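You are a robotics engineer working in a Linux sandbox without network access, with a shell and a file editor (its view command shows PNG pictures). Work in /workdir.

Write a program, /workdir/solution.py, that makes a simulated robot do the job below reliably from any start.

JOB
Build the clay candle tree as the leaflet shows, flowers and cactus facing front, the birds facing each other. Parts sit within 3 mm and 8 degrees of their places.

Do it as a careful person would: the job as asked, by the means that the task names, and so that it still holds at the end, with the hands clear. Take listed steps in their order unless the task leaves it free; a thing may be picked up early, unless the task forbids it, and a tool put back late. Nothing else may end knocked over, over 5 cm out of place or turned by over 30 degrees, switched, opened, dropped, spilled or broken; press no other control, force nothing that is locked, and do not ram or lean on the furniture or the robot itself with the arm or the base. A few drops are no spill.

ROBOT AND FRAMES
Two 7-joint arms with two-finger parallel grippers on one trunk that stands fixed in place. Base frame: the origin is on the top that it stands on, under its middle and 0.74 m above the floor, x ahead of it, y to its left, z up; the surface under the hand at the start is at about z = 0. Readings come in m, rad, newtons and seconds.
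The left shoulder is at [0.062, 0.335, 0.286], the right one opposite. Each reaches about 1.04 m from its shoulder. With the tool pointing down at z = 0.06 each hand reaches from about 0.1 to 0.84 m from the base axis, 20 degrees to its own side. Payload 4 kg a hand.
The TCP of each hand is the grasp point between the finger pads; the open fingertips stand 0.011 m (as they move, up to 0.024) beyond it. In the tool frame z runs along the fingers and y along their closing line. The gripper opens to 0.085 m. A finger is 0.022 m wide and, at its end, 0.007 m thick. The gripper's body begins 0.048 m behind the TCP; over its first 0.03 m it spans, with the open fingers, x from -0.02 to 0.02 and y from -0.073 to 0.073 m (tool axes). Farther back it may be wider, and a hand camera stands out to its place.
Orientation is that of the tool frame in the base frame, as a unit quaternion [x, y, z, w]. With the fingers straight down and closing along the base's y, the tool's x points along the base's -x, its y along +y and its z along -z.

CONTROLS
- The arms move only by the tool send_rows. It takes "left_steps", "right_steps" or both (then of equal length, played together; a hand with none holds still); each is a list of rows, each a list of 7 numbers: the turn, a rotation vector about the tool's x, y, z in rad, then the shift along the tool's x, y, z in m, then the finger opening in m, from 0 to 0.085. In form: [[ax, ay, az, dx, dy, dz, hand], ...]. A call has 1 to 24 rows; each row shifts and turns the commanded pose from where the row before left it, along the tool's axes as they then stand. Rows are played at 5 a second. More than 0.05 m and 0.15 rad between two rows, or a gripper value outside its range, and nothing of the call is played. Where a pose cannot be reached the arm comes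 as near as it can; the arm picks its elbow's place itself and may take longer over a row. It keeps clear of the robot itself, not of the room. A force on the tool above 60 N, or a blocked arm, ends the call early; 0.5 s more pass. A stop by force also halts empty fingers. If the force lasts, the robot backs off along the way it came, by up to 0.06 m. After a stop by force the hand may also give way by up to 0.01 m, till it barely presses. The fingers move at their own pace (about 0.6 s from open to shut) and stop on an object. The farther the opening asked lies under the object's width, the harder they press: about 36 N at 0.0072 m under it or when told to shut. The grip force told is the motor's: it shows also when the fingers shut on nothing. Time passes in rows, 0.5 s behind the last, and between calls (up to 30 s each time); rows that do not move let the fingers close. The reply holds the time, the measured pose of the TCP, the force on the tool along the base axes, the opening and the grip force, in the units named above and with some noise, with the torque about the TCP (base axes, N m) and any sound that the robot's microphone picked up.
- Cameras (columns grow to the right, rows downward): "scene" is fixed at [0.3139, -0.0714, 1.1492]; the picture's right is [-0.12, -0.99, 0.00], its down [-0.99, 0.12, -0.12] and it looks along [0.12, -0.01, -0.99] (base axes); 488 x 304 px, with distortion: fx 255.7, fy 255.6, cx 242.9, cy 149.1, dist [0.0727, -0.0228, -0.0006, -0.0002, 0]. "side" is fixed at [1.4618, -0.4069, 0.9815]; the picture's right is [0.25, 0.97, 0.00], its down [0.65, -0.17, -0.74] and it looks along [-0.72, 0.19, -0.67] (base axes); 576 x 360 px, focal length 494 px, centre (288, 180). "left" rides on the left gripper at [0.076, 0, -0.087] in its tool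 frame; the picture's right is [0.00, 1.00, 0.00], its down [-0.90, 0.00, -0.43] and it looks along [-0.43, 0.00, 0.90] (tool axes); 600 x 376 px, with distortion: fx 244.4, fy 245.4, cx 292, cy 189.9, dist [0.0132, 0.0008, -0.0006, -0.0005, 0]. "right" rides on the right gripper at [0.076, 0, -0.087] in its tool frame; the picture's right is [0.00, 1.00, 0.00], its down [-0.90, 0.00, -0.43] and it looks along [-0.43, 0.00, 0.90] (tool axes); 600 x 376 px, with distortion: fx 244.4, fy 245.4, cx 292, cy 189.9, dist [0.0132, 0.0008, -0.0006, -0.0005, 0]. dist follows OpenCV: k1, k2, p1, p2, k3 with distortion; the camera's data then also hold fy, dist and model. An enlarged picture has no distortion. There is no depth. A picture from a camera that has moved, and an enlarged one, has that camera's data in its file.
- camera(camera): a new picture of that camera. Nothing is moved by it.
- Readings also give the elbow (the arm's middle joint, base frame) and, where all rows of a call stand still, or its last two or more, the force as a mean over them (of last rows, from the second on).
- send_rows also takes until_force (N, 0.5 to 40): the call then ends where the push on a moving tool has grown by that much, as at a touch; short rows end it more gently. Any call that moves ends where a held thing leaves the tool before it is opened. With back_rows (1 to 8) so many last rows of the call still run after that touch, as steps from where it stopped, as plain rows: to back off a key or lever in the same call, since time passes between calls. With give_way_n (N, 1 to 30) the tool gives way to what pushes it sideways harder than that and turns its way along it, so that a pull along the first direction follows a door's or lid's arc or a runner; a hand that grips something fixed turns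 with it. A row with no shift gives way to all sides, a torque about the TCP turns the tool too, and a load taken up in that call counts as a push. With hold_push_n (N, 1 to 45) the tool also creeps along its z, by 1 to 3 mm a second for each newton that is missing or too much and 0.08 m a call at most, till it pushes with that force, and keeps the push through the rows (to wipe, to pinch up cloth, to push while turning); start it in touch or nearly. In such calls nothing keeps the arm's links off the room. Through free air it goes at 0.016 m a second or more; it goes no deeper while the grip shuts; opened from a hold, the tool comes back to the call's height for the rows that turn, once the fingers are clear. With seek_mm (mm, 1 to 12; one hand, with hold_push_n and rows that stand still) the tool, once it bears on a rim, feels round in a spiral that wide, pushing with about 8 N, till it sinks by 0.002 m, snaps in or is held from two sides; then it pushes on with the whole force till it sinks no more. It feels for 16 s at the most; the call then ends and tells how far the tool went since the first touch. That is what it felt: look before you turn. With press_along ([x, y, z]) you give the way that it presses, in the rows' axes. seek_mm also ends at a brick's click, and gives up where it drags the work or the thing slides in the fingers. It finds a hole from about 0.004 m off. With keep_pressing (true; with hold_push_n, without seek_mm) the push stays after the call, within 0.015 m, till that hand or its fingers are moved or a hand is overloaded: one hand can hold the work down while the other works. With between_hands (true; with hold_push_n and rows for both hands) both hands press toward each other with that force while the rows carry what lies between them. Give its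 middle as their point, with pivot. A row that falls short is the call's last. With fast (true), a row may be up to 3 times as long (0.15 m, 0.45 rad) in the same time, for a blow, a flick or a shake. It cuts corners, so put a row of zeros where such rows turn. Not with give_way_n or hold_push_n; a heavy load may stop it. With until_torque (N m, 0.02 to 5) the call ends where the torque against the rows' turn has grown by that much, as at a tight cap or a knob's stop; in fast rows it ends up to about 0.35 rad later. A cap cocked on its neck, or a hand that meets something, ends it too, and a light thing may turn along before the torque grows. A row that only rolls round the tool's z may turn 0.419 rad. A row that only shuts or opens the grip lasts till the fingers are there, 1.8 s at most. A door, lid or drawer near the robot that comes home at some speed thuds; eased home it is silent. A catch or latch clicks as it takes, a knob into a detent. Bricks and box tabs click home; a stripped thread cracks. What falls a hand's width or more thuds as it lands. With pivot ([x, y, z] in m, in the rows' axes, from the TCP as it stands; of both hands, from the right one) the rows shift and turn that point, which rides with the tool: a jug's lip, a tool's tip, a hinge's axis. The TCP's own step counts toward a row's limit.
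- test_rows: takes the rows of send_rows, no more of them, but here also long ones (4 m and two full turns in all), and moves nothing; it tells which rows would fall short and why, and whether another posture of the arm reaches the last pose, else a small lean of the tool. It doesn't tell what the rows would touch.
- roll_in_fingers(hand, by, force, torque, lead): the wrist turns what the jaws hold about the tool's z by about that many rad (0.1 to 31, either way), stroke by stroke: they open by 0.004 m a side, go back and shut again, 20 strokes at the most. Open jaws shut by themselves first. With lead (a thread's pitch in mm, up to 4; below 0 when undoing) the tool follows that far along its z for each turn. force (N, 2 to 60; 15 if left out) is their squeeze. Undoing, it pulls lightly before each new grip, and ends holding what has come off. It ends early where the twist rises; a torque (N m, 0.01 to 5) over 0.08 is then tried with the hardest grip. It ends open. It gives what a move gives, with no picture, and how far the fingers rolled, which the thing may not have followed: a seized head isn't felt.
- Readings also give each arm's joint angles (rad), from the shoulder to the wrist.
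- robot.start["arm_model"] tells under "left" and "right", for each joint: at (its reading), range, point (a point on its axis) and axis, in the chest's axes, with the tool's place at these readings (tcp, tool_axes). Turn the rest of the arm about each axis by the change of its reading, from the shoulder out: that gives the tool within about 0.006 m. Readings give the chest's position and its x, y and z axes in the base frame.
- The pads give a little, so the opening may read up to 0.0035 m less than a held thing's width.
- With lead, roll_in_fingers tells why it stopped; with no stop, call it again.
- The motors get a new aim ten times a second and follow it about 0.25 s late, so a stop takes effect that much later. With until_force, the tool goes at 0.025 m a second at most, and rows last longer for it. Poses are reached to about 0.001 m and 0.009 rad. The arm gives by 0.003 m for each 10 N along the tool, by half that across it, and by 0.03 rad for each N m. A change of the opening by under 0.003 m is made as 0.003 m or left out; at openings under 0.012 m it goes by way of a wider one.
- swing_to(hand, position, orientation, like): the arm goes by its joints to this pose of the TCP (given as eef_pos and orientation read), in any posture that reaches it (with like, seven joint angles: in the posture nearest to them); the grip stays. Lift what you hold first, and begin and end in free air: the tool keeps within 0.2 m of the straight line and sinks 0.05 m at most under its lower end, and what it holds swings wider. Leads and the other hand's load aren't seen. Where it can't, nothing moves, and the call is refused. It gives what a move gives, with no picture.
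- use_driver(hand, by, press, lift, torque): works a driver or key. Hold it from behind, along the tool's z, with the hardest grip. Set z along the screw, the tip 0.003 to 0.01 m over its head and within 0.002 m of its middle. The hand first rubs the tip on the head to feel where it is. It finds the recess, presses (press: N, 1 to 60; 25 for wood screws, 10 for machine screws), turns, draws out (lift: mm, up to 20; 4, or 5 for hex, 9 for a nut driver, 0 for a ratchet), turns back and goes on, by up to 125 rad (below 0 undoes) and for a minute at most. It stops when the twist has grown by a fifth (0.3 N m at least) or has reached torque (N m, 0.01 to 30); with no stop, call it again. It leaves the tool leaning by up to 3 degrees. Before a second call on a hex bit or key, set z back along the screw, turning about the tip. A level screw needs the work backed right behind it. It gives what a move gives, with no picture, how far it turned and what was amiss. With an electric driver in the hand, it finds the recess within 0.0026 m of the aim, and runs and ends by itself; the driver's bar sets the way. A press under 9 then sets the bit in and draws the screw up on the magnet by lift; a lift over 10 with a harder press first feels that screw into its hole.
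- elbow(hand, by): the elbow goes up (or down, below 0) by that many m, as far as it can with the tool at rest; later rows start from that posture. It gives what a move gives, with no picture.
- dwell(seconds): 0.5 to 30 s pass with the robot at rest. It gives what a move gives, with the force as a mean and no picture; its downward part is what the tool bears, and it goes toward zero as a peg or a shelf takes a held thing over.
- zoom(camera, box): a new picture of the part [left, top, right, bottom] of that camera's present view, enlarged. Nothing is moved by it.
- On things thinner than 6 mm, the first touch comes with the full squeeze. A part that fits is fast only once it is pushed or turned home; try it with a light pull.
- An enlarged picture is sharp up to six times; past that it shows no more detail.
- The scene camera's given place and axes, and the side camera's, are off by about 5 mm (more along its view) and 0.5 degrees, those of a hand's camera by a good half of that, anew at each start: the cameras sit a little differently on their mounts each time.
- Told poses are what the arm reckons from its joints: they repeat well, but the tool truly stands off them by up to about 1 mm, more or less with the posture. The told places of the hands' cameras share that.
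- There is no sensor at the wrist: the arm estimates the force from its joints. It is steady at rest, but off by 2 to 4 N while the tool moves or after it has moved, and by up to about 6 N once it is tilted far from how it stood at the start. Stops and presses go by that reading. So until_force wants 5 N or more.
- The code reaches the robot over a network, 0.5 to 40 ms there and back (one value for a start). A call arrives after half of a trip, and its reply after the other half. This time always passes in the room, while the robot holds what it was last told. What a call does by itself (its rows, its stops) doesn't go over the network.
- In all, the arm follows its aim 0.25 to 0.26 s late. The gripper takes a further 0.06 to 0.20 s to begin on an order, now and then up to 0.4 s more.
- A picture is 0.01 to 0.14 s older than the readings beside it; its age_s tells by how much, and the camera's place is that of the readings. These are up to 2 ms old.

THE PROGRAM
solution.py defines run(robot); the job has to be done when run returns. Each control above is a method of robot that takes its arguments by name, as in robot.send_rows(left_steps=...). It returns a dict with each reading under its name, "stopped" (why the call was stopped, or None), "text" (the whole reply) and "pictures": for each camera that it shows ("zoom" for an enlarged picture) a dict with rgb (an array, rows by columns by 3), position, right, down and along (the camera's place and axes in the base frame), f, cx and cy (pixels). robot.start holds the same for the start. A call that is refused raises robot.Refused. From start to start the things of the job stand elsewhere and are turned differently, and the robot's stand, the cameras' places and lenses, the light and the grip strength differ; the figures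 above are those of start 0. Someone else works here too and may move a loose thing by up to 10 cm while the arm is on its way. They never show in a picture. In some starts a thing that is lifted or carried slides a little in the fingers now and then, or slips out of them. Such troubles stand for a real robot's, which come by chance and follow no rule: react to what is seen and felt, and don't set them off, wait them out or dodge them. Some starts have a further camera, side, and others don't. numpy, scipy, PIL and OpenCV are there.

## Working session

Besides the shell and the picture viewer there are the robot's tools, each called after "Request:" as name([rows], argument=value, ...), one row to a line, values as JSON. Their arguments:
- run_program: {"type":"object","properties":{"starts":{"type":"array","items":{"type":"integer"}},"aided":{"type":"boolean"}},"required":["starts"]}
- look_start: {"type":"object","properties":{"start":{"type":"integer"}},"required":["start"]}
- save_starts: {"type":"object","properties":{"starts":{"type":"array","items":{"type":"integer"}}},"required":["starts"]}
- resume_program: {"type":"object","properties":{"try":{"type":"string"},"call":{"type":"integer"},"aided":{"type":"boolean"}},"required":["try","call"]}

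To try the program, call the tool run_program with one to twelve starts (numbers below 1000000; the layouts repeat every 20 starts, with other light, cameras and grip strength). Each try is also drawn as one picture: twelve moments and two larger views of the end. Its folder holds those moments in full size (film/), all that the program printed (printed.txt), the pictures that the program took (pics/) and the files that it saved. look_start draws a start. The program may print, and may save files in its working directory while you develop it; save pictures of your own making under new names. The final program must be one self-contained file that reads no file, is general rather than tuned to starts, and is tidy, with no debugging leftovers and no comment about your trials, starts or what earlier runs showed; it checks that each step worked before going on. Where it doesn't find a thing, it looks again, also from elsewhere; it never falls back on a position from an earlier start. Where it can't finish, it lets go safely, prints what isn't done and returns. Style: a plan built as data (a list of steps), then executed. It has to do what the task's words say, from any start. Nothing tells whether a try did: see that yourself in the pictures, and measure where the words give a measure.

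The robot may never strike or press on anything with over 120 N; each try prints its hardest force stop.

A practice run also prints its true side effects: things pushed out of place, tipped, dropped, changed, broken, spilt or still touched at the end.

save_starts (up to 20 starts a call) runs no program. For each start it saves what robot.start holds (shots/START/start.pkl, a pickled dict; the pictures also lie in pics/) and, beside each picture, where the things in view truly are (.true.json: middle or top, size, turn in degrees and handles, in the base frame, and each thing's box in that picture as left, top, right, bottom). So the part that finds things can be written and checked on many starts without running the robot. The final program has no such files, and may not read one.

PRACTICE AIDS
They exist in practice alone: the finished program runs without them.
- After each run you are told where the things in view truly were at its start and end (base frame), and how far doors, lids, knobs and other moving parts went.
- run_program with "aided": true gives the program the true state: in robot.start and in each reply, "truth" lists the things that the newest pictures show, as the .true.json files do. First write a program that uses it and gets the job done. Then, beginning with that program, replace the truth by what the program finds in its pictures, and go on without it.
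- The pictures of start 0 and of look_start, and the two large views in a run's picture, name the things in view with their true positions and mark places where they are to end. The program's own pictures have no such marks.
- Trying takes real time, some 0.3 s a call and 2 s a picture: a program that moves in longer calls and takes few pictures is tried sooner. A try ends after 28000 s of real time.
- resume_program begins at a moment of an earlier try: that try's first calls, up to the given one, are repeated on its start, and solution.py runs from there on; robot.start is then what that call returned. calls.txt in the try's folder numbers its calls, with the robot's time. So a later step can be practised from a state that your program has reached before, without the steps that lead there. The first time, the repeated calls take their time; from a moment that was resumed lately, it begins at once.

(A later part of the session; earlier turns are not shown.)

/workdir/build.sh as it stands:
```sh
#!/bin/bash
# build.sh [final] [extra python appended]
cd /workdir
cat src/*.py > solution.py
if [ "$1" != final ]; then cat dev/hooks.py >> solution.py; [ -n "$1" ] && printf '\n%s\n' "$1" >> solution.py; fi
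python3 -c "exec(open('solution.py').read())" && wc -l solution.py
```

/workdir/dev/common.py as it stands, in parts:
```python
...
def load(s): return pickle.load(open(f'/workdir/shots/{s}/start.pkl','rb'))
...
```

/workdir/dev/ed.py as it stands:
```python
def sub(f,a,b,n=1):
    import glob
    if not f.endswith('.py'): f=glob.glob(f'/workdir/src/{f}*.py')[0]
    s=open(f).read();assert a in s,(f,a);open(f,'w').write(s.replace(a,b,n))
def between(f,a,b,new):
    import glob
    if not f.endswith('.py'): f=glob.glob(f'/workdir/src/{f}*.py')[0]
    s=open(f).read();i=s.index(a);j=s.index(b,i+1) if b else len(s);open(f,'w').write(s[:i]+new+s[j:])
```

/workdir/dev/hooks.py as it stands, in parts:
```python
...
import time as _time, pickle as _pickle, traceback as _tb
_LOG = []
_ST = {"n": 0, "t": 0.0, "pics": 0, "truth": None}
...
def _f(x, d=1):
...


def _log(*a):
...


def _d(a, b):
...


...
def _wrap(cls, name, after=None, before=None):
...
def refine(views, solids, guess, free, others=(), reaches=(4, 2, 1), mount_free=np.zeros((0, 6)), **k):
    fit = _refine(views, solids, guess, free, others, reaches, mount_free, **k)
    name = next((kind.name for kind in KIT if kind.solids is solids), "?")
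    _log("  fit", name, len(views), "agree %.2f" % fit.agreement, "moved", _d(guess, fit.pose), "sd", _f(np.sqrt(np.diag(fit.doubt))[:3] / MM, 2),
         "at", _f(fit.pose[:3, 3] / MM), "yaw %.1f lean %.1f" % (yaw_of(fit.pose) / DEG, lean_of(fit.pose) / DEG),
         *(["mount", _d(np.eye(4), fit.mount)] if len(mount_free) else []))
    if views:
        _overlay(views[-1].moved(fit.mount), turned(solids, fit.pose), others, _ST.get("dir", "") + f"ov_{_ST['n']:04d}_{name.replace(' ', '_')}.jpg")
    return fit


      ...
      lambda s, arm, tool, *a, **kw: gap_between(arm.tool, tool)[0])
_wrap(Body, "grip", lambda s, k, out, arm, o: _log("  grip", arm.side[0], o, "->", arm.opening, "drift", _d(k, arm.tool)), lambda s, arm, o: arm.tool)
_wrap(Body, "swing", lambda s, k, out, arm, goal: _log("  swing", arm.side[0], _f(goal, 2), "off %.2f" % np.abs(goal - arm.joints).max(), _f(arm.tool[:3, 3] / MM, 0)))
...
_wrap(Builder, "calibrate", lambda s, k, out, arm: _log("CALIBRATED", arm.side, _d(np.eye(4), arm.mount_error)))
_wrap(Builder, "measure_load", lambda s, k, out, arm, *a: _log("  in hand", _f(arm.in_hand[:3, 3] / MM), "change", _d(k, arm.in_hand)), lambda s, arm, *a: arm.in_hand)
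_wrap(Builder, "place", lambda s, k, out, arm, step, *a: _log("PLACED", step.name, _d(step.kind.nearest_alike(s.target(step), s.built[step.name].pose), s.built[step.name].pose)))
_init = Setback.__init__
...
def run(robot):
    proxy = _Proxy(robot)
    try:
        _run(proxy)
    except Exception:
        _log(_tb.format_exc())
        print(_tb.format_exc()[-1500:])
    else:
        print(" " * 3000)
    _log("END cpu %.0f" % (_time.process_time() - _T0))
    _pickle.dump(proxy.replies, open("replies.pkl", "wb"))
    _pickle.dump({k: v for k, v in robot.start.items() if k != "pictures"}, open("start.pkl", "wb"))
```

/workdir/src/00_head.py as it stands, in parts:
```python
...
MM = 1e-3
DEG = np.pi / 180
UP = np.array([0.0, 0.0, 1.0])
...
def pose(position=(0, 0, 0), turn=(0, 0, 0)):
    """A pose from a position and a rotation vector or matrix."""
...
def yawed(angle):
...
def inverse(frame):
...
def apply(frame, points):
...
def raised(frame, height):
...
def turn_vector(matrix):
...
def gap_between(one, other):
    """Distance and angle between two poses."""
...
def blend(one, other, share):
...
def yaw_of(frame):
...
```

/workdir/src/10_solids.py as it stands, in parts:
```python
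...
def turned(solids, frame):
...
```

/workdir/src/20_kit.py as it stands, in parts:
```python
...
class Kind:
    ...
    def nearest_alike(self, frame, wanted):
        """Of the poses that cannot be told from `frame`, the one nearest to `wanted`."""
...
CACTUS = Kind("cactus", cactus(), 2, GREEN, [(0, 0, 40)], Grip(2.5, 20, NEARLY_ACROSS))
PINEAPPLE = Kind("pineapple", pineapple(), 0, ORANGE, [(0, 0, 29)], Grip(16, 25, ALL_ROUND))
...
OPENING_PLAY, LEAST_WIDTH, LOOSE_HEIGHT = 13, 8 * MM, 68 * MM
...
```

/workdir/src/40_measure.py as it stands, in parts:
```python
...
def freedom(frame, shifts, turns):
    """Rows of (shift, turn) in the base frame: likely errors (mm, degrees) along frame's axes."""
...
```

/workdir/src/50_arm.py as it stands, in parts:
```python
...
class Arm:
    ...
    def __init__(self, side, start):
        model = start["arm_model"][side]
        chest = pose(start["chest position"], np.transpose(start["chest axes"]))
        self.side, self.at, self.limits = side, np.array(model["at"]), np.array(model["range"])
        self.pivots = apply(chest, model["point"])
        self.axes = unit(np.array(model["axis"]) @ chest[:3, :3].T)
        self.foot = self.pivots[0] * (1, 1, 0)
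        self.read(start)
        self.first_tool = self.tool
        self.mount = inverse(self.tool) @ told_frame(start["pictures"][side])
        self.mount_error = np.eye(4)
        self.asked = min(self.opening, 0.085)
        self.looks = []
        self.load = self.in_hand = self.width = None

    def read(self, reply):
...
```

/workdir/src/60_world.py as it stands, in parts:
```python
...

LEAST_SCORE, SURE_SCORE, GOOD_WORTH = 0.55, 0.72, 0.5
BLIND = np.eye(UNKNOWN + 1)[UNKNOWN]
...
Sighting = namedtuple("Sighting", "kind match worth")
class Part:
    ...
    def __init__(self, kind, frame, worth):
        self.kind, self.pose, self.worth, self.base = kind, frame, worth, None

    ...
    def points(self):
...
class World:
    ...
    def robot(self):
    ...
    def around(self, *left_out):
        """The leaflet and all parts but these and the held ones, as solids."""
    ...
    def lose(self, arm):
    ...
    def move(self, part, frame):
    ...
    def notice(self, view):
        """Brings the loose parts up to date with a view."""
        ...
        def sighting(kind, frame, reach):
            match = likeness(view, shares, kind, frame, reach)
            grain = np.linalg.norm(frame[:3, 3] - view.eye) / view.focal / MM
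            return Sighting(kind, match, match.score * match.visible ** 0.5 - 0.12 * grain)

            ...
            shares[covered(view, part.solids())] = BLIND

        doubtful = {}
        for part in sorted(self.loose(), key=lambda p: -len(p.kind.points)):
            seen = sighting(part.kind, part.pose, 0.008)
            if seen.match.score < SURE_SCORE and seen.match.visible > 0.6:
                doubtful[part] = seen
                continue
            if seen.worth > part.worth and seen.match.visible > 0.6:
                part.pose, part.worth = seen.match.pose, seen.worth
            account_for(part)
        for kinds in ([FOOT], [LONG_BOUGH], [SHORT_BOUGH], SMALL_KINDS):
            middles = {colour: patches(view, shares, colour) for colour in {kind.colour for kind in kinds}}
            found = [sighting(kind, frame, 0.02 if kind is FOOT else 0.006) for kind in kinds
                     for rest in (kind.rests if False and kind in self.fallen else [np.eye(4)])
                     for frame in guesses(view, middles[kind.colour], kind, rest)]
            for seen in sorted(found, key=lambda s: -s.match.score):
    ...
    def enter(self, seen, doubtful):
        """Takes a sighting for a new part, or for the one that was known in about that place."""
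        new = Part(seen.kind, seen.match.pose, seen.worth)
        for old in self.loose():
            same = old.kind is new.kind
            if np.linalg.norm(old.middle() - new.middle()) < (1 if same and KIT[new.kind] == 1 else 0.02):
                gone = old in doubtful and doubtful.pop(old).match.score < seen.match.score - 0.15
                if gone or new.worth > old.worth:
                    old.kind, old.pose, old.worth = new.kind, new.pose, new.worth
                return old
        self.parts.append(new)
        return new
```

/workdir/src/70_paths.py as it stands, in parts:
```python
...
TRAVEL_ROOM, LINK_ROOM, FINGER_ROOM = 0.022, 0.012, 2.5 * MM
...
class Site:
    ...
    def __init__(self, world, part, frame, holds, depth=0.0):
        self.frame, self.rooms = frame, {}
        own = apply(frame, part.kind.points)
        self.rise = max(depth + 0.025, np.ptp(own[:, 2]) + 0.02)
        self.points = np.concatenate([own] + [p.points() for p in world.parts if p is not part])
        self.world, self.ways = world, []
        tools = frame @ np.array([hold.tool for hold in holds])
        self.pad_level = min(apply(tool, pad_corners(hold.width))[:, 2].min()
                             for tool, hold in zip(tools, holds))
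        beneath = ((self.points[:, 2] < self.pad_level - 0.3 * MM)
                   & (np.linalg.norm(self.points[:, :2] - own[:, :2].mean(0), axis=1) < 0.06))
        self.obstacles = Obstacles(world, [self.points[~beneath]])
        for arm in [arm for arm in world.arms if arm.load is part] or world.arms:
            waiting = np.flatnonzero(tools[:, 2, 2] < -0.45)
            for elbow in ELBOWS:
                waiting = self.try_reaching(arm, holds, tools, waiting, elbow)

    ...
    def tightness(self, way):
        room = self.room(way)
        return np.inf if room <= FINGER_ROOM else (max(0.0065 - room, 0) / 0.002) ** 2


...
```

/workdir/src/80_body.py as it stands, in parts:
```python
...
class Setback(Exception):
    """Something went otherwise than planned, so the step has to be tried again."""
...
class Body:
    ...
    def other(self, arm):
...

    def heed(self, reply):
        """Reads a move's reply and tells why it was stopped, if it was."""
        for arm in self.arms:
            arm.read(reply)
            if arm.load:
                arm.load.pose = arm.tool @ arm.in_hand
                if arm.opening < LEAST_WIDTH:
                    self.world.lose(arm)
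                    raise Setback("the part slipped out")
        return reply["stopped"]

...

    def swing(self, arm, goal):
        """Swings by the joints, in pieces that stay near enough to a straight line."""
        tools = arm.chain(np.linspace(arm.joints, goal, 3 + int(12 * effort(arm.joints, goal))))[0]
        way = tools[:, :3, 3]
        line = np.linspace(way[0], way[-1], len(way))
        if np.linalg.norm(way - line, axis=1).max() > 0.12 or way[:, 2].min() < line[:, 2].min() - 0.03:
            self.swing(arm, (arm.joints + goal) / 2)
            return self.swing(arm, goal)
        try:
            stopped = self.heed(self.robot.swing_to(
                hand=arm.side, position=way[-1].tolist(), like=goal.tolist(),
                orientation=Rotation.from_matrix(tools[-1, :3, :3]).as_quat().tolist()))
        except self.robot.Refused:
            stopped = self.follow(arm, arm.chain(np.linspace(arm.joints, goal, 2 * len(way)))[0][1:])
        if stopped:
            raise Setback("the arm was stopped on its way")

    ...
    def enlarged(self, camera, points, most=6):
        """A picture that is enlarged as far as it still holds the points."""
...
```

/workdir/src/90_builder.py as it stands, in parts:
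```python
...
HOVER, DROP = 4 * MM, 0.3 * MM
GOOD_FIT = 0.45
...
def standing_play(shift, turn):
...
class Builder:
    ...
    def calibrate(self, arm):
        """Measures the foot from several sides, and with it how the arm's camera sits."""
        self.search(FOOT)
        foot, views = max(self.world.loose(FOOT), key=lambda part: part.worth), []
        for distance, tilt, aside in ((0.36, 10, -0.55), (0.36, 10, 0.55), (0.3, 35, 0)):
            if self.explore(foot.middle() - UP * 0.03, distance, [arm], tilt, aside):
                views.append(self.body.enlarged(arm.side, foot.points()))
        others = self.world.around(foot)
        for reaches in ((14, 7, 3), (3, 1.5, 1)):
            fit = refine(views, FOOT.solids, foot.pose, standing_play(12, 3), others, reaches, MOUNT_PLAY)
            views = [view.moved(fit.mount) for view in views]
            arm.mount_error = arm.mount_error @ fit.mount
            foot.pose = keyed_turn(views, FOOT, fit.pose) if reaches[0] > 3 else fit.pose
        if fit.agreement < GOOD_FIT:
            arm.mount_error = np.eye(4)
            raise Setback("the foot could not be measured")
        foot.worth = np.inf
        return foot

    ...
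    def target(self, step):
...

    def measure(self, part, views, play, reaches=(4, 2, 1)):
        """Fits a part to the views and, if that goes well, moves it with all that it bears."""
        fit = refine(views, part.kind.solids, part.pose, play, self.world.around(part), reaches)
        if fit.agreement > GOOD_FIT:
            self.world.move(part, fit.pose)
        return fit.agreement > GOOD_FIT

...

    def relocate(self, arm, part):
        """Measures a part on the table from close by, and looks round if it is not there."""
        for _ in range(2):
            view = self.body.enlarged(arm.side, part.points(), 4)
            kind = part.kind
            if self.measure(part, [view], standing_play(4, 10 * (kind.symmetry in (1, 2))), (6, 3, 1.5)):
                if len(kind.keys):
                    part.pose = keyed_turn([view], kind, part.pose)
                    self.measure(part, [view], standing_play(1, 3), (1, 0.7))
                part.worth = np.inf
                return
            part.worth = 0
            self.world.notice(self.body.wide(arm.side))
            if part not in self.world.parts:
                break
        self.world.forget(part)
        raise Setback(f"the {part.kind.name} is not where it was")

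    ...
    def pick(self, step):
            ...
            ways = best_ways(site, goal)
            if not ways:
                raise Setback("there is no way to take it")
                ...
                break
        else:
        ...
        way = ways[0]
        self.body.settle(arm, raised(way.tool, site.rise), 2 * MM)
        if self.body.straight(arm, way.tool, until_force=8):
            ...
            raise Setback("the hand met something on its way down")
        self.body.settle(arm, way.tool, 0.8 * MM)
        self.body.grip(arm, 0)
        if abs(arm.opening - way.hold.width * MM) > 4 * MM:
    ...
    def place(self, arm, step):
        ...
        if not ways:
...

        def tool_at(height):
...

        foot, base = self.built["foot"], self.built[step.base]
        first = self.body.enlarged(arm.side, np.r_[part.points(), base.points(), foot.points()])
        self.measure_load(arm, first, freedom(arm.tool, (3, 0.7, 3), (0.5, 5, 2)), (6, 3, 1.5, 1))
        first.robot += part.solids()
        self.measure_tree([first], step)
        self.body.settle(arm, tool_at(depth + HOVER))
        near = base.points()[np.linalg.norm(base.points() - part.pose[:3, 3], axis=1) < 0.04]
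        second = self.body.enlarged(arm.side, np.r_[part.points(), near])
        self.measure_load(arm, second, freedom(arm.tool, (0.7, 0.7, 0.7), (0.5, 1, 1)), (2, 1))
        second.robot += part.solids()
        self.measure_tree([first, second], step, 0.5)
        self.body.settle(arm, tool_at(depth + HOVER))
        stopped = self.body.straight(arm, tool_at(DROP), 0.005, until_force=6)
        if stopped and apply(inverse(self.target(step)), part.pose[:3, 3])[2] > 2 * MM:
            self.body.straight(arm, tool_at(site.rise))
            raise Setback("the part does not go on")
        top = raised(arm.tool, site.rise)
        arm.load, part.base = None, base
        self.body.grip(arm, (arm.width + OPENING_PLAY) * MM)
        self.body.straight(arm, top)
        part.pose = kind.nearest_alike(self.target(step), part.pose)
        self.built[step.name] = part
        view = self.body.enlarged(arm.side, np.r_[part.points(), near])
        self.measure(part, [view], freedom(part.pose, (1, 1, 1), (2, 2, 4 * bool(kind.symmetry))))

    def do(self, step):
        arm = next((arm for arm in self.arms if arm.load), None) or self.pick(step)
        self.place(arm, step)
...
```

View /workdir/dev/m1.png

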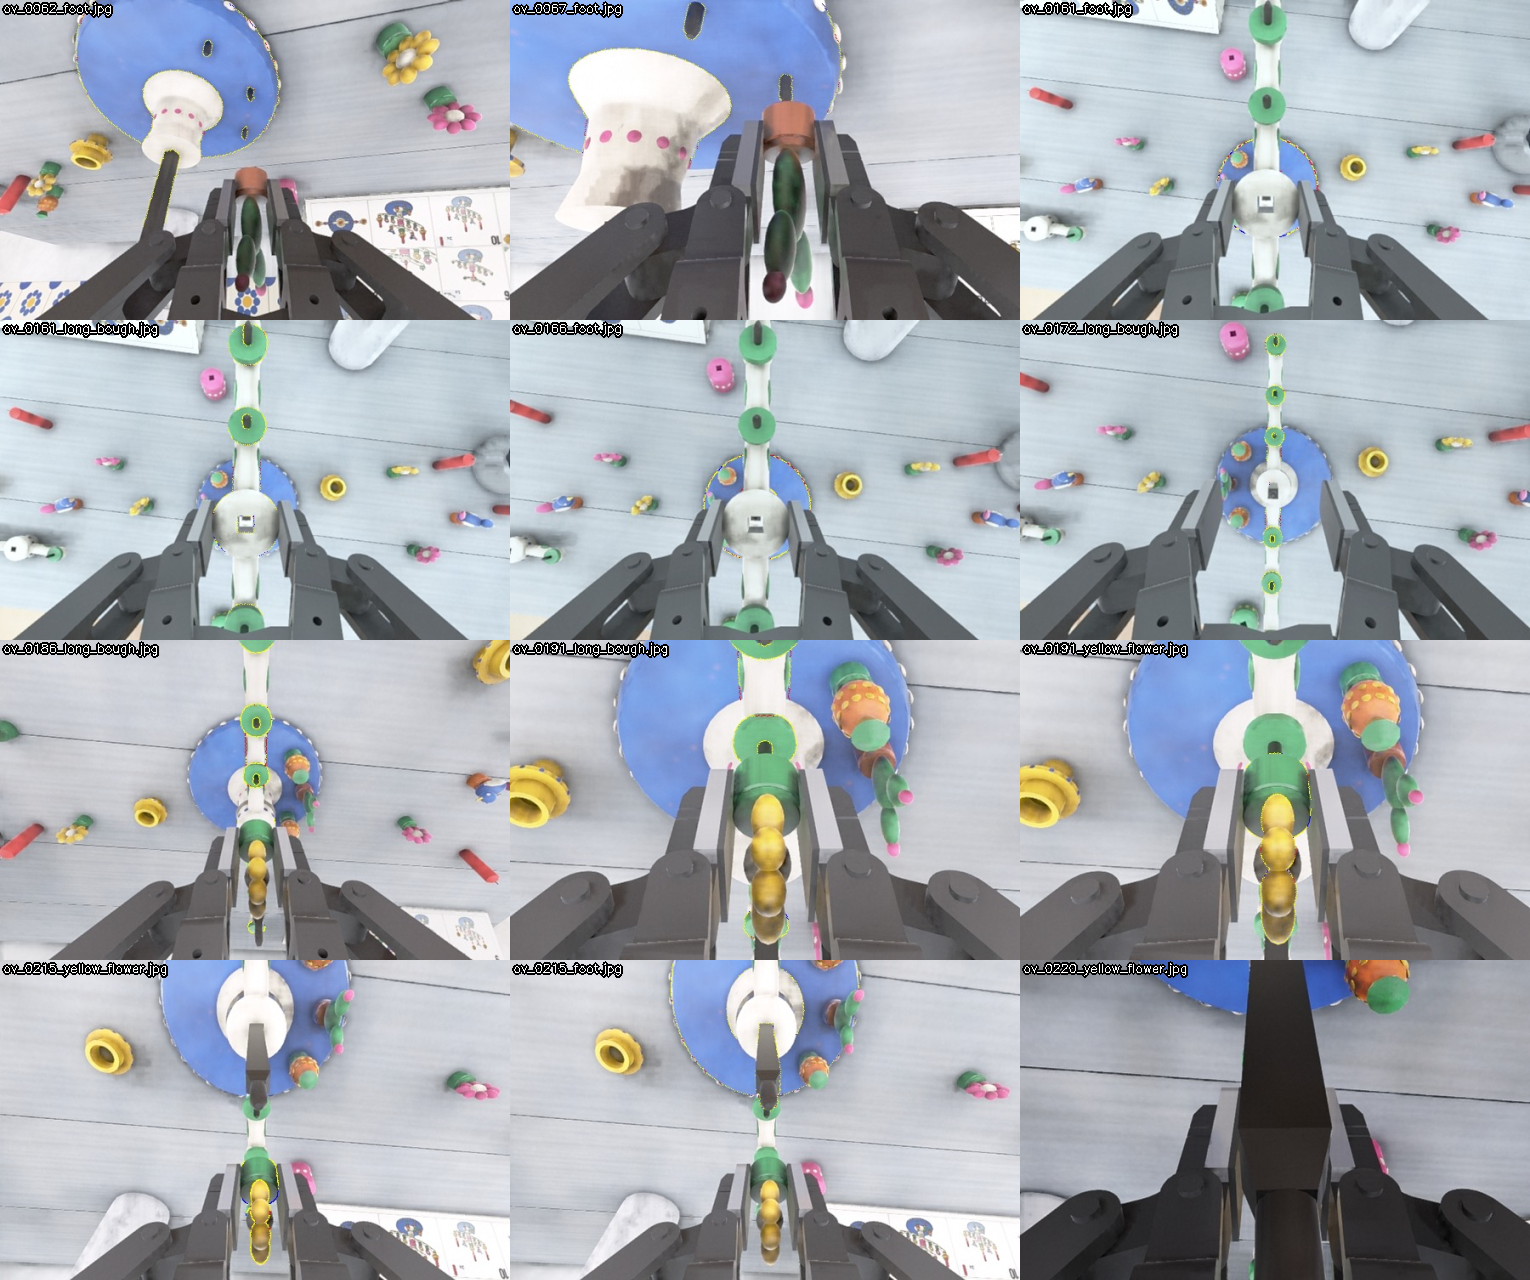

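```bash
cd /workdir/dev && python3 - <<'E'
from ed import *
sub('50','self.first_tool = self.tool','self.first_tool = self.aim = self.tool  # rows go on from the aim, not from where the tool got to')
between('80','    def heed','    def swing','''    def heed(self, arm, aim, reply):
        """Reads a move's reply and tells why it was stopped, if it was."""
        for either in self.arms:
            either.read(reply)
        distance, angle = gap_between(aim, arm.tool)
        arm.aim = arm.tool if reply["stopped"] or distance > 2.5 * MM or angle > 0.03 else aim
        if arm.load:
            arm.load.pose = arm.tool @ arm.in_hand
            if arm.opening < LEAST_WIDTH:
                self.world.lose(arm)
                raise Setback("the part slipped out")
        return reply["stopped"]

    def follow(self, arm, tools, **options):
        """Sends the rows that lead through these tool poses."""
        for batch in itertools.batched(tools, 24):
            steps = [inverse(one) @ other for one, other in zip([arm.aim, *batch], batch)]
            rows = [np.r_[turn_vector(step), step[:3, 3], arm.asked].tolist() for step in steps]
            stopped = self.heed(arm, batch[-1], self.robot.send_rows(**{arm.side + "_steps": rows}, **options))
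            if stopped:
                return stopped
        return None

    def straight(self, arm, tool, stride=0.02, **options):
        distance, angle = gap_between(arm.aim, tool)
        count = 1 + int(max(distance / stride, angle / 0.1))
        return self.follow(arm, [blend(arm.aim, tool, (n + 1) / count) for n in range(count)], **options)

    def settle(self, arm, tool):
        """Goes to a pose nearby through free air, and makes up for what the arm falls short by."""
        for _ in range(3):
            if self.straight(arm, tool):
                raise Setback("the hand met something")
            if gap_between(arm.tool, tool)[0] < 1.3 * MM:
                return
            arm.aim = arm.tool
        raise Setback("the hand cannot get there")

    def grip(self, arm, opening):
        if opening != arm.asked:
            arm.asked = opening
            self.follow(arm, [arm.aim])

''')
sub('80','stopped = self.heed(self.robot.swing_to(','stopped = self.heed(arm, tools[-1], self.robot.swing_to(')
sub('70','''        self.frame, self.rooms = frame, {}''','''        self.frame, self.depth, self.rooms = frame, depth, {}''')
sub('70','''        room = self.room(way)
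        return np.inf if room <= FINGER_ROOM else (max(0.0065 - room, 0) / 0.002) ** 2
''','''        """How poorly a way suits for lack of room, or of a clear view on the part."""
        room = self.room(way)
        eye = apply(way.tool, way.arm.mount[:3, 3])
        sight = np.linspace(eye, self.frame[:3, 3], 16)[:10] + UP * self.depth
        hidden = self.obstacles.room(sight, 0.007).min() < 0.007
        return np.inf if room <= FINGER_ROOM else (max(0.0065 - room, 0) / 0.002) ** 2 + 3 * hidden
''')
sub('60','''            return Sighting(kind, match, match.score * match.visible ** 0.5 - 0.12 * grain)''','''            return Sighting(kind, match, min(match.score * match.visible ** 0.5 - 0.12 * grain, FULL_WORTH))''')
sub('60','GOOD_WORTH = 0.55, 0.72, 0.5','GOOD_WORTH, FULL_WORTH = 0.55, 0.72, 0.5, 0.6')
sub('60','seen.worth > part.worth and','seen.worth >= part.worth and')
sub('60','new.worth > old.worth','new.worth >= old.worth')
sub('90','        foot.worth = np.inf\n','        foot.worth = 1\n')
sub('90','part.worth = np.inf','part.worth = FULL_WORTH')
between('90','    def measure(self','    def relocate','''    def measure(self, part, views, play, reaches=(4, 2, 1), borne=()):
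        """Fits a part, with those `borne` by it, to the views, and tells whether that went well."""
        solids = part.kind.solids + [s for other in borne for s in turned(other.solids(), inverse(part.pose))]
        fit = refine(views, solids, part.pose, play, self.world.around(part, *borne), reaches)
        if fit.agreement > GOOD_FIT:
            self.world.move(part, fit.pose)
        return fit.agreement > GOOD_FIT

    def check_load(self, arm):
        """Looks whether the held part has slid in the fingers, and takes note of where to."""
        part, before = arm.load, arm.load.pose
        view = self.body.enlarged(arm.side, part.points())
        if not self.measure(part, [view], freedom(arm.tool, (4, 0.3, 4), (0.3, 6, 2)), (6, 3, 1.5, 1)):
            raise Setback("the part does not sit in the fingers as it should")
        distance, angle = gap_between(before, part.pose)
        if distance < 2.5 * MM and angle < 4 * DEG:
            part.pose = before
        arm.in_hand = inverse(arm.tool) @ part.pose

    def measure_tree(self, views, base):
        """Measures the foot and then, one by one, the parts from there up to `base`."""
        foot = self.built["foot"]
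        if base is foot:
            self.world.move(foot, pose(foot.pose[:3, 3] * (1, 1, 0), UP * yaw_of(foot.pose)))
            on_pins = [part for part in self.built.values() if part.base is foot and part.kind in (CACTUS, PINEAPPLE)]
            if not self.measure(foot, views, standing_play(2, 0.7), borne=on_pins):
                raise Setback("the tree is not where it was")
            return
        self.measure_tree(views, base.base)
        seat = self.target(base.step)
        self.world.move(base, seat @ yawed(yaw_of(inverse(seat) @ base.pose)))
        self.measure(base, views, freedom(seat, (0.3, 0.3, 0.3), (0.7, 0.7, 1.5 * bool(base.kind.symmetry))))

''')
sub('60','self.kind, self.pose, self.worth, self.base = kind, frame, worth, None','self.kind, self.pose, self.worth = kind, frame, worth\n        self.base = self.step = None')
sub('90','''        self.body.settle(arm, raised(way.tool, site.rise), 2 * MM)''','''        self.body.settle(arm, raised(way.tool, site.rise))''')
sub('90','''        self.body.settle(arm, way.tool, 0.8 * MM)
''','')
between('90','        foot, base = self.built["foot"]','    def do(','''        foot, base = self.built["foot"], self.built[step.base]
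        self.check_load(arm)
        first = self.body.enlarged(arm.side, np.r_[base.points(), foot.points()])
        first.robot += part.solids()
        self.measure_tree([first], base)
        self.world.notice(first)
        self.body.settle(arm, tool_at(depth + HOVER))
        near = base.points()[np.linalg.norm(base.points() - part.pose[:3, 3], axis=1) < 0.04]
        second = self.body.enlarged(arm.side, np.r_[part.points(), near])
        second.robot += part.solids()
        self.measure_tree([first, second], base)
        self.body.settle(arm, tool_at(depth + HOVER / 2))
        stopped = (self.body.straight(arm, tool_at(depth - 6 * MM), 1.5 * MM, until_force=6)
                   or self.body.straight(arm, tool_at(DROP), 4 * MM, until_force=6))
        if stopped and apply(inverse(self.target(step)), part.pose[:3, 3])[2] > 2 * MM:
            self.body.straight(arm, tool_at(site.rise))
            raise Setback("the part does not go on")
        top = raised(arm.aim, site.rise)
        arm.load, part.base, part.step = None, base, step
        self.body.grip(arm, (arm.width + OPENING_PLAY) * MM)
        self.body.straight(arm, top)
        part.pose = kind.nearest_alike(self.target(step), part.pose)
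        self.built[step.name] = part
        view = self.body.enlarged(arm.side, np.r_[part.points(), near])
        self.measure(part, [view], freedom(part.pose, (0.5, 0.5, 4), (2, 2, 4 * bool(kind.symmetry))), (6, 3, 1.5))

''')
sub('hooks.py','''_wrap(Builder, "measure_load", lambda s, k, out, arm, *a: _log("  in hand", _f(arm.in_hand[:3, 3] / MM), "change", _d(k, arm.in_hand)), lambda s, arm, *a: arm.in_hand)
''','''_wrap(Builder, "check_load", lambda s, k, out, arm, *a: _log("  in hand", _f(arm.in_hand[:3, 3] / MM), "change", _d(k, arm.in_hand)), lambda s, arm, *a: arm.in_hand)
''')
sub('hooks.py','if kind.solids is solids','if kind.solids[0] is solids[0]')
sub('hooks.py','''    if views:
        _overlay''','''    _FITS.append((_ST["n"], name, [(v.frame, v.focal, v.centre, v.size, v.grey, [tuple(s) for s in v.robot], getattr(v, "call", None)) for v in views], [tuple(s) for s in solids], guess, free, [tuple(s) for s in others], reaches, fit.pose, fit.agreement))
    if views:
        _overlay''')
sub('hooks.py','_LOG = []','_FITS = []')
sub('hooks.py','''_wrap(Body, "grip"''','''_wrap(Body, "view_of", lambda s, k, out, *a: setattr(out, "call", _ST["n"]))
_wrap(Body, "grip"''')
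sub('hooks.py','''    _pickle.dump(proxy.replies''','''    _pickle.dump(_FITS, open("fits.pkl", "wb"))
    _pickle.dump(proxy.replies''')
E
cd ..; ./build.sh
```

```text
1811 solution.py
```

Request:
run_program(starts=[9,0,1,2], aided=true)

```text
start 9: the program ran to its end; ended at 620 s after 448 calls; force stops 0; side effects: tree candle1 is still touched; picture: runs/011_start9/film.png
truly, at the start (base frame, m): clay tree foot middle [0.396, -0.221, 0.103], turned 51.0 degrees; long bough middle [0.455, -0.091, 0.028], turned 134.0 degrees; tall bead middle [0.312, -0.421, 0.021], turned -28.0 degrees; short bough middle [0.731, -0.4, 0.025], turned 137.0 degrees; short bead middle [0.546, -0.095, 0.011], turned -18.0 degrees; clay cactus middle [0.281, -0.054, 0.029], turned 14.0 degrees; clay pineapple middle [0.199, 0.147, 0.027], turned -5.0 degrees; clay pineapple middle [0.071, -0.111, 0.027], turned 135.0 degrees; yellow clay flower middle [0.53, -0.329, 0.025], turned -167.0 degrees; yellow clay flower middle [0.159, -0.109, 0.025], turned 130.0 degrees; pink clay flower middle [0.529, -0.42, 0.025], turned 149.0 degrees; pink clay flower middle [0.22, 0.013, 0.025], turned -176.0 degrees; clay bird middle [0.627, -0.408, 0.023], turned 161.0 degrees; clay bird middle [0.126, 0.018, 0.023], turned 120.0 degrees; candle cup middle [0.659, -0.259, 0.018], turned 177.0 degrees; candle cup middle [0.265, -0.158, 0.018], turned 22.0 degrees
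truly, at the end (base frame, m): clay tree foot middle [0.396, -0.221, 0.103], turned 51.0 degrees; long bough middle [0.396, -0.22, 0.104], turned 51.0 degrees; tall bead middle [0.396, -0.22, 0.123], turned 50.0 degrees; short bough middle [0.397, -0.22, 0.169], turned 52.0 degrees; short bead middle [0.397, -0.22, 0.181], turned -40.0 degrees; clay cactus middle [0.443, -0.259, 0.052], turned 51.0 degrees; clay pineapple middle [0.457, -0.214, 0.05], turned -15.0 degrees; clay pineapple middle [0.403, -0.281, 0.05], turned 92.0 degrees; yellow clay flower middle [0.432, -0.177, 0.122], turned -129.0 degrees; yellow clay flower middle [0.361, -0.263, 0.122], turned -128.0 degrees; pink clay flower middle [0.331, -0.299, 0.128], turned -129.0 degrees; pink clay flower middle [0.461, -0.141, 0.128], turned -130.0 degrees; clay bird middle [0.443, -0.161, 0.203], turned -130.0 degrees; clay bird middle [0.35, -0.279, 0.203], turned 52.0 degrees; candle cup middle [0.493, -0.102, 0.138], turned -161.0 degrees; candle cup middle [0.396, -0.22, 0.21], turned -3.0 degrees

start 0: the program ran to its end; ended at 211 s after 140 calls; force stops 0; side effects: none; picture: runs/011_start0/film.png
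truly, at the start (base frame, m): clay tree foot middle [0.457, -0.233, 0.103], turned -11.0 degrees; long bough middle [0.514, -0.045, 0.028], turned 138.0 degrees; tall bead middle [0.282, -0.127, 0.021], turned -33.0 degrees; short bough middle [0.725, -0.265, 0.025], turned -6.0 degrees; short bead middle [0.201, 0.195, 0.011], turned 56.0 degrees; clay cactus middle [0.273, 0.12, 0.029], turned -148.0 degrees; clay pineapple middle [0.337, 0.039, 0.027], turned 133.0 degrees; clay pineapple middle [0.164, 0.296, 0.027], turned 115.0 degrees; yellow clay flower middle [0.637, -0.336, 0.025], turned 141.0 degrees; yellow clay flower middle [0.245, -0.061, 0.025], turned -73.0 degrees; pink clay flower middle [0.553, -0.349, 0.025], turned 130.0 degrees; pink clay flower middle [0.385, -0.019, 0.025], turned 121.0 degrees; clay bird middle [0.688, -0.374, 0.023], turned 147.0 degrees; clay bird middle [0.181, 0.049, 0.023], turned 90.0 degrees; candle cup middle [0.596, -0.436, 0.018], turned -108.0 degrees; candle cup middle [0.336, -0.068, 0.018], turned 116.0 degrees
truly, at the end (base frame, m): clay tree foot middle [0.457, -0.233, 0.103], turned -11.0 degrees; long bough middle [0.494, -0.138, 0.028], turned 149.0 degrees; tall bead middle [0.282, -0.127, 0.021], turned -33.0 degrees; short bough middle [0.725, -0.265, 0.025], turned -6.0 degrees; short bead middle [0.201, 0.195, 0.011], turned 56.0 degrees; clay cactus middle [0.445, -0.293, 0.052], turned 173.0 degrees; clay pineapple middle [0.407, -0.267, 0.05], turned 79.0 degrees; clay pineapple middle [0.491, -0.283, 0.05], turned 107.0 degrees; yellow clay flower middle [0.637, -0.336, 0.025], turned 141.0 degrees; yellow clay flower middle [0.245, -0.061, 0.025], turned -73.0 degrees; pink clay flower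 middle [0.553, -0.349, 0.025], turned 130.0 degrees; pink clay flower middle [0.394, -0.004, 0.025], turned 122.0 degrees; clay bird middle [0.688, -0.374, 0.023], turned 147.0 degrees; clay bird middle [0.181, 0.049, 0.023], turned 90.0 degrees; candle cup middle [0.596, -0.436, 0.018], turned -108.0 degrees; candle cup middle [0.336, -0.068, 0.018], turned 116.0 degrees

start 1: the program ran to its end; ended at 118 s after 93 calls; force stops 0; side effects: tree fruit0 is still touched; picture: runs/011_start1/film.png
truly, at the start (base frame, m): clay tree foot middle [0.355, -0.216, 0.103], turned 118.0 degrees; long bough middle [0.476, -0.009, 0.028], turned 139.0 degrees; tall bead middle [0.468, -0.426, 0.021], turned 76.0 degrees; short bough middle [0.662, -0.224, 0.025], turned 126.0 degrees; short bead middle [0.146, -0.166, 0.011], turned 161.0 degrees; clay cactus middle [0.314, 0.124, 0.029], turned 81.0 degrees; clay pineapple middle [0.292, 0.028, 0.027], turned -127.0 degrees; clay pineapple middle [0.212, 0.229, 0.027], turned 153.0 degrees; yellow clay flower middle [0.578, -0.295, 0.025], turned 141.0 degrees; yellow clay flower middle [0.16, -0.008, 0.025], turned -73.0 degrees; pink clay flower middle [0.508, -0.301, 0.025], turned 165.0 degrees; pink clay flower middle [0.24, -0.058, 0.025], turned 163.0 degrees; clay bird middle [0.631, -0.334, 0.023], turned 142.0 degrees; clay bird middle [0.135, 0.061, 0.023], turned 107.0 degrees; candle cup middle [0.43, -0.077, 0.018], turned 42.0 degrees; candle cup middle [0.311, -0.029, 0.018], turned 54.0 degrees
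truly, at the end (base frame, m): clay tree foot middle [0.355, -0.216, 0.103], turned 118.0 degrees; long bough middle [0.476, -0.009, 0.028], turned 139.0 degrees; tall bead middle [0.468, -0.426, 0.021], turned 76.0 degrees; short bough middle [0.662, -0.224, 0.025], turned 126.0 degrees; short bead middle [0.146, -0.166, 0.011], turned 161.0 degrees; clay cactus middle [0.409, -0.187, 0.052], turned -62.0 degrees; clay pineapple middle [0.413, -0.232, 0.123], turned -174.0 degrees; clay pineapple middle [0.212, 0.229, 0.027], turned 153.0 degrees; yellow clay flower middle [0.578, -0.295, 0.025], turned 141.0 degrees; yellow clay flower middle [0.16, -0.008, 0.025], turned -73.0 degrees; pink clay flower middle [0.508, -0.301, 0.025], turned 165.0 degrees; pink clay flower middle [0.24, -0.058, 0.025], turned 163.0 degrees; clay bird middle [0.631, -0.334, 0.023], turned 142.0 degrees; clay bird middle [0.135, 0.061, 0.023], turned 107.0 degrees; candle cup middle [0.43, -0.077, 0.018], turned 42.0 degrees; candle cup middle [0.311, -0.029, 0.018], turned 54.0 degrees

start 2: the program ran to its end; ended at 406 s after 264 calls; force stops 0; side effects: tree pink0 is still touched; picture: runs/011_start2/film.png
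truly, at the start (base frame, m): clay tree foot middle [0.299, -0.157, 0.103], turned -83.0 degrees; long bough middle [0.459, -0.088, 0.028], turned 138.0 degrees; tall bead middle [0.498, -0.242, 0.021], turned -145.0 degrees; short bough middle [0.749, -0.297, 0.025], turned 177.0 degrees; short bead middle [0.151, 0.277, 0.011], turned -14.0 degrees; clay cactus middle [0.328, 0.07, 0.029], turned 107.0 degrees; clay pineapple middle [0.115, 0.046, 0.027], turned -18.0 degrees; clay pineapple middle [0.023, 0.1, 0.027], turned -146.0 degrees; yellow clay flower middle [0.587, -0.238, 0.025], turned 135.0 degrees; yellow clay flower middle [0.08, -0.035, 0.025], turned 166.0 degrees; pink clay flower middle [0.416, -0.268, 0.025], turned 166.0 degrees; pink clay flower middle [0.287, 0.045, 0.025], turned 142.0 degrees; clay bird middle [0.591, -0.324, 0.023], turned 118.0 degrees; clay bird middle [0.196, 0.142, 0.023], turned 129.0 degrees; candle cup middle [0.386, -0.356, 0.018], turned -63.0 degrees; candle cup middle [0.113, -0.235, 0.018], turned -180.0 degrees
truly, at the end (base frame, m): clay tree foot middle [0.299, -0.157, 0.103], turned -83.0 degrees; long bough middle [0.299, -0.157, 0.104], turned 97.0 degrees; tall bead middle [0.498, -0.242, 0.021], turned -145.0 degrees; short bough middle [0.749, -0.297, 0.025], turned 177.0 degrees; short bead middle [0.151, 0.277, 0.011], turned -14.0 degrees; clay cactus middle [0.239, -0.165, 0.052], turned 96.0 degrees; clay pineapple middle [0.261, -0.205, 0.05], turned -28.0 degrees; clay pineapple middle [0.251, -0.12, 0.05], turned -155.0 degrees; yellow clay flower middle [0.306, -0.212, 0.122], turned 97.0 degrees; yellow clay flower middle [0.292, -0.101, 0.122], turned -82.0 degrees; pink clay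 flower middle [0.307, -0.257, 0.198], turned 98.0 degrees; pink clay flower middle [0.286, -0.055, 0.128], turned 97.0 degrees; clay bird middle [0.591, -0.324, 0.023], turned 118.0 degrees; clay bird middle [0.196, 0.142, 0.023], turned 129.0 degrees; candle cup middle [0.386, -0.356, 0.018], turned -63.0 degrees; candle cup middle [0.113, -0.235, 0.018], turned -180.0 degrees
```

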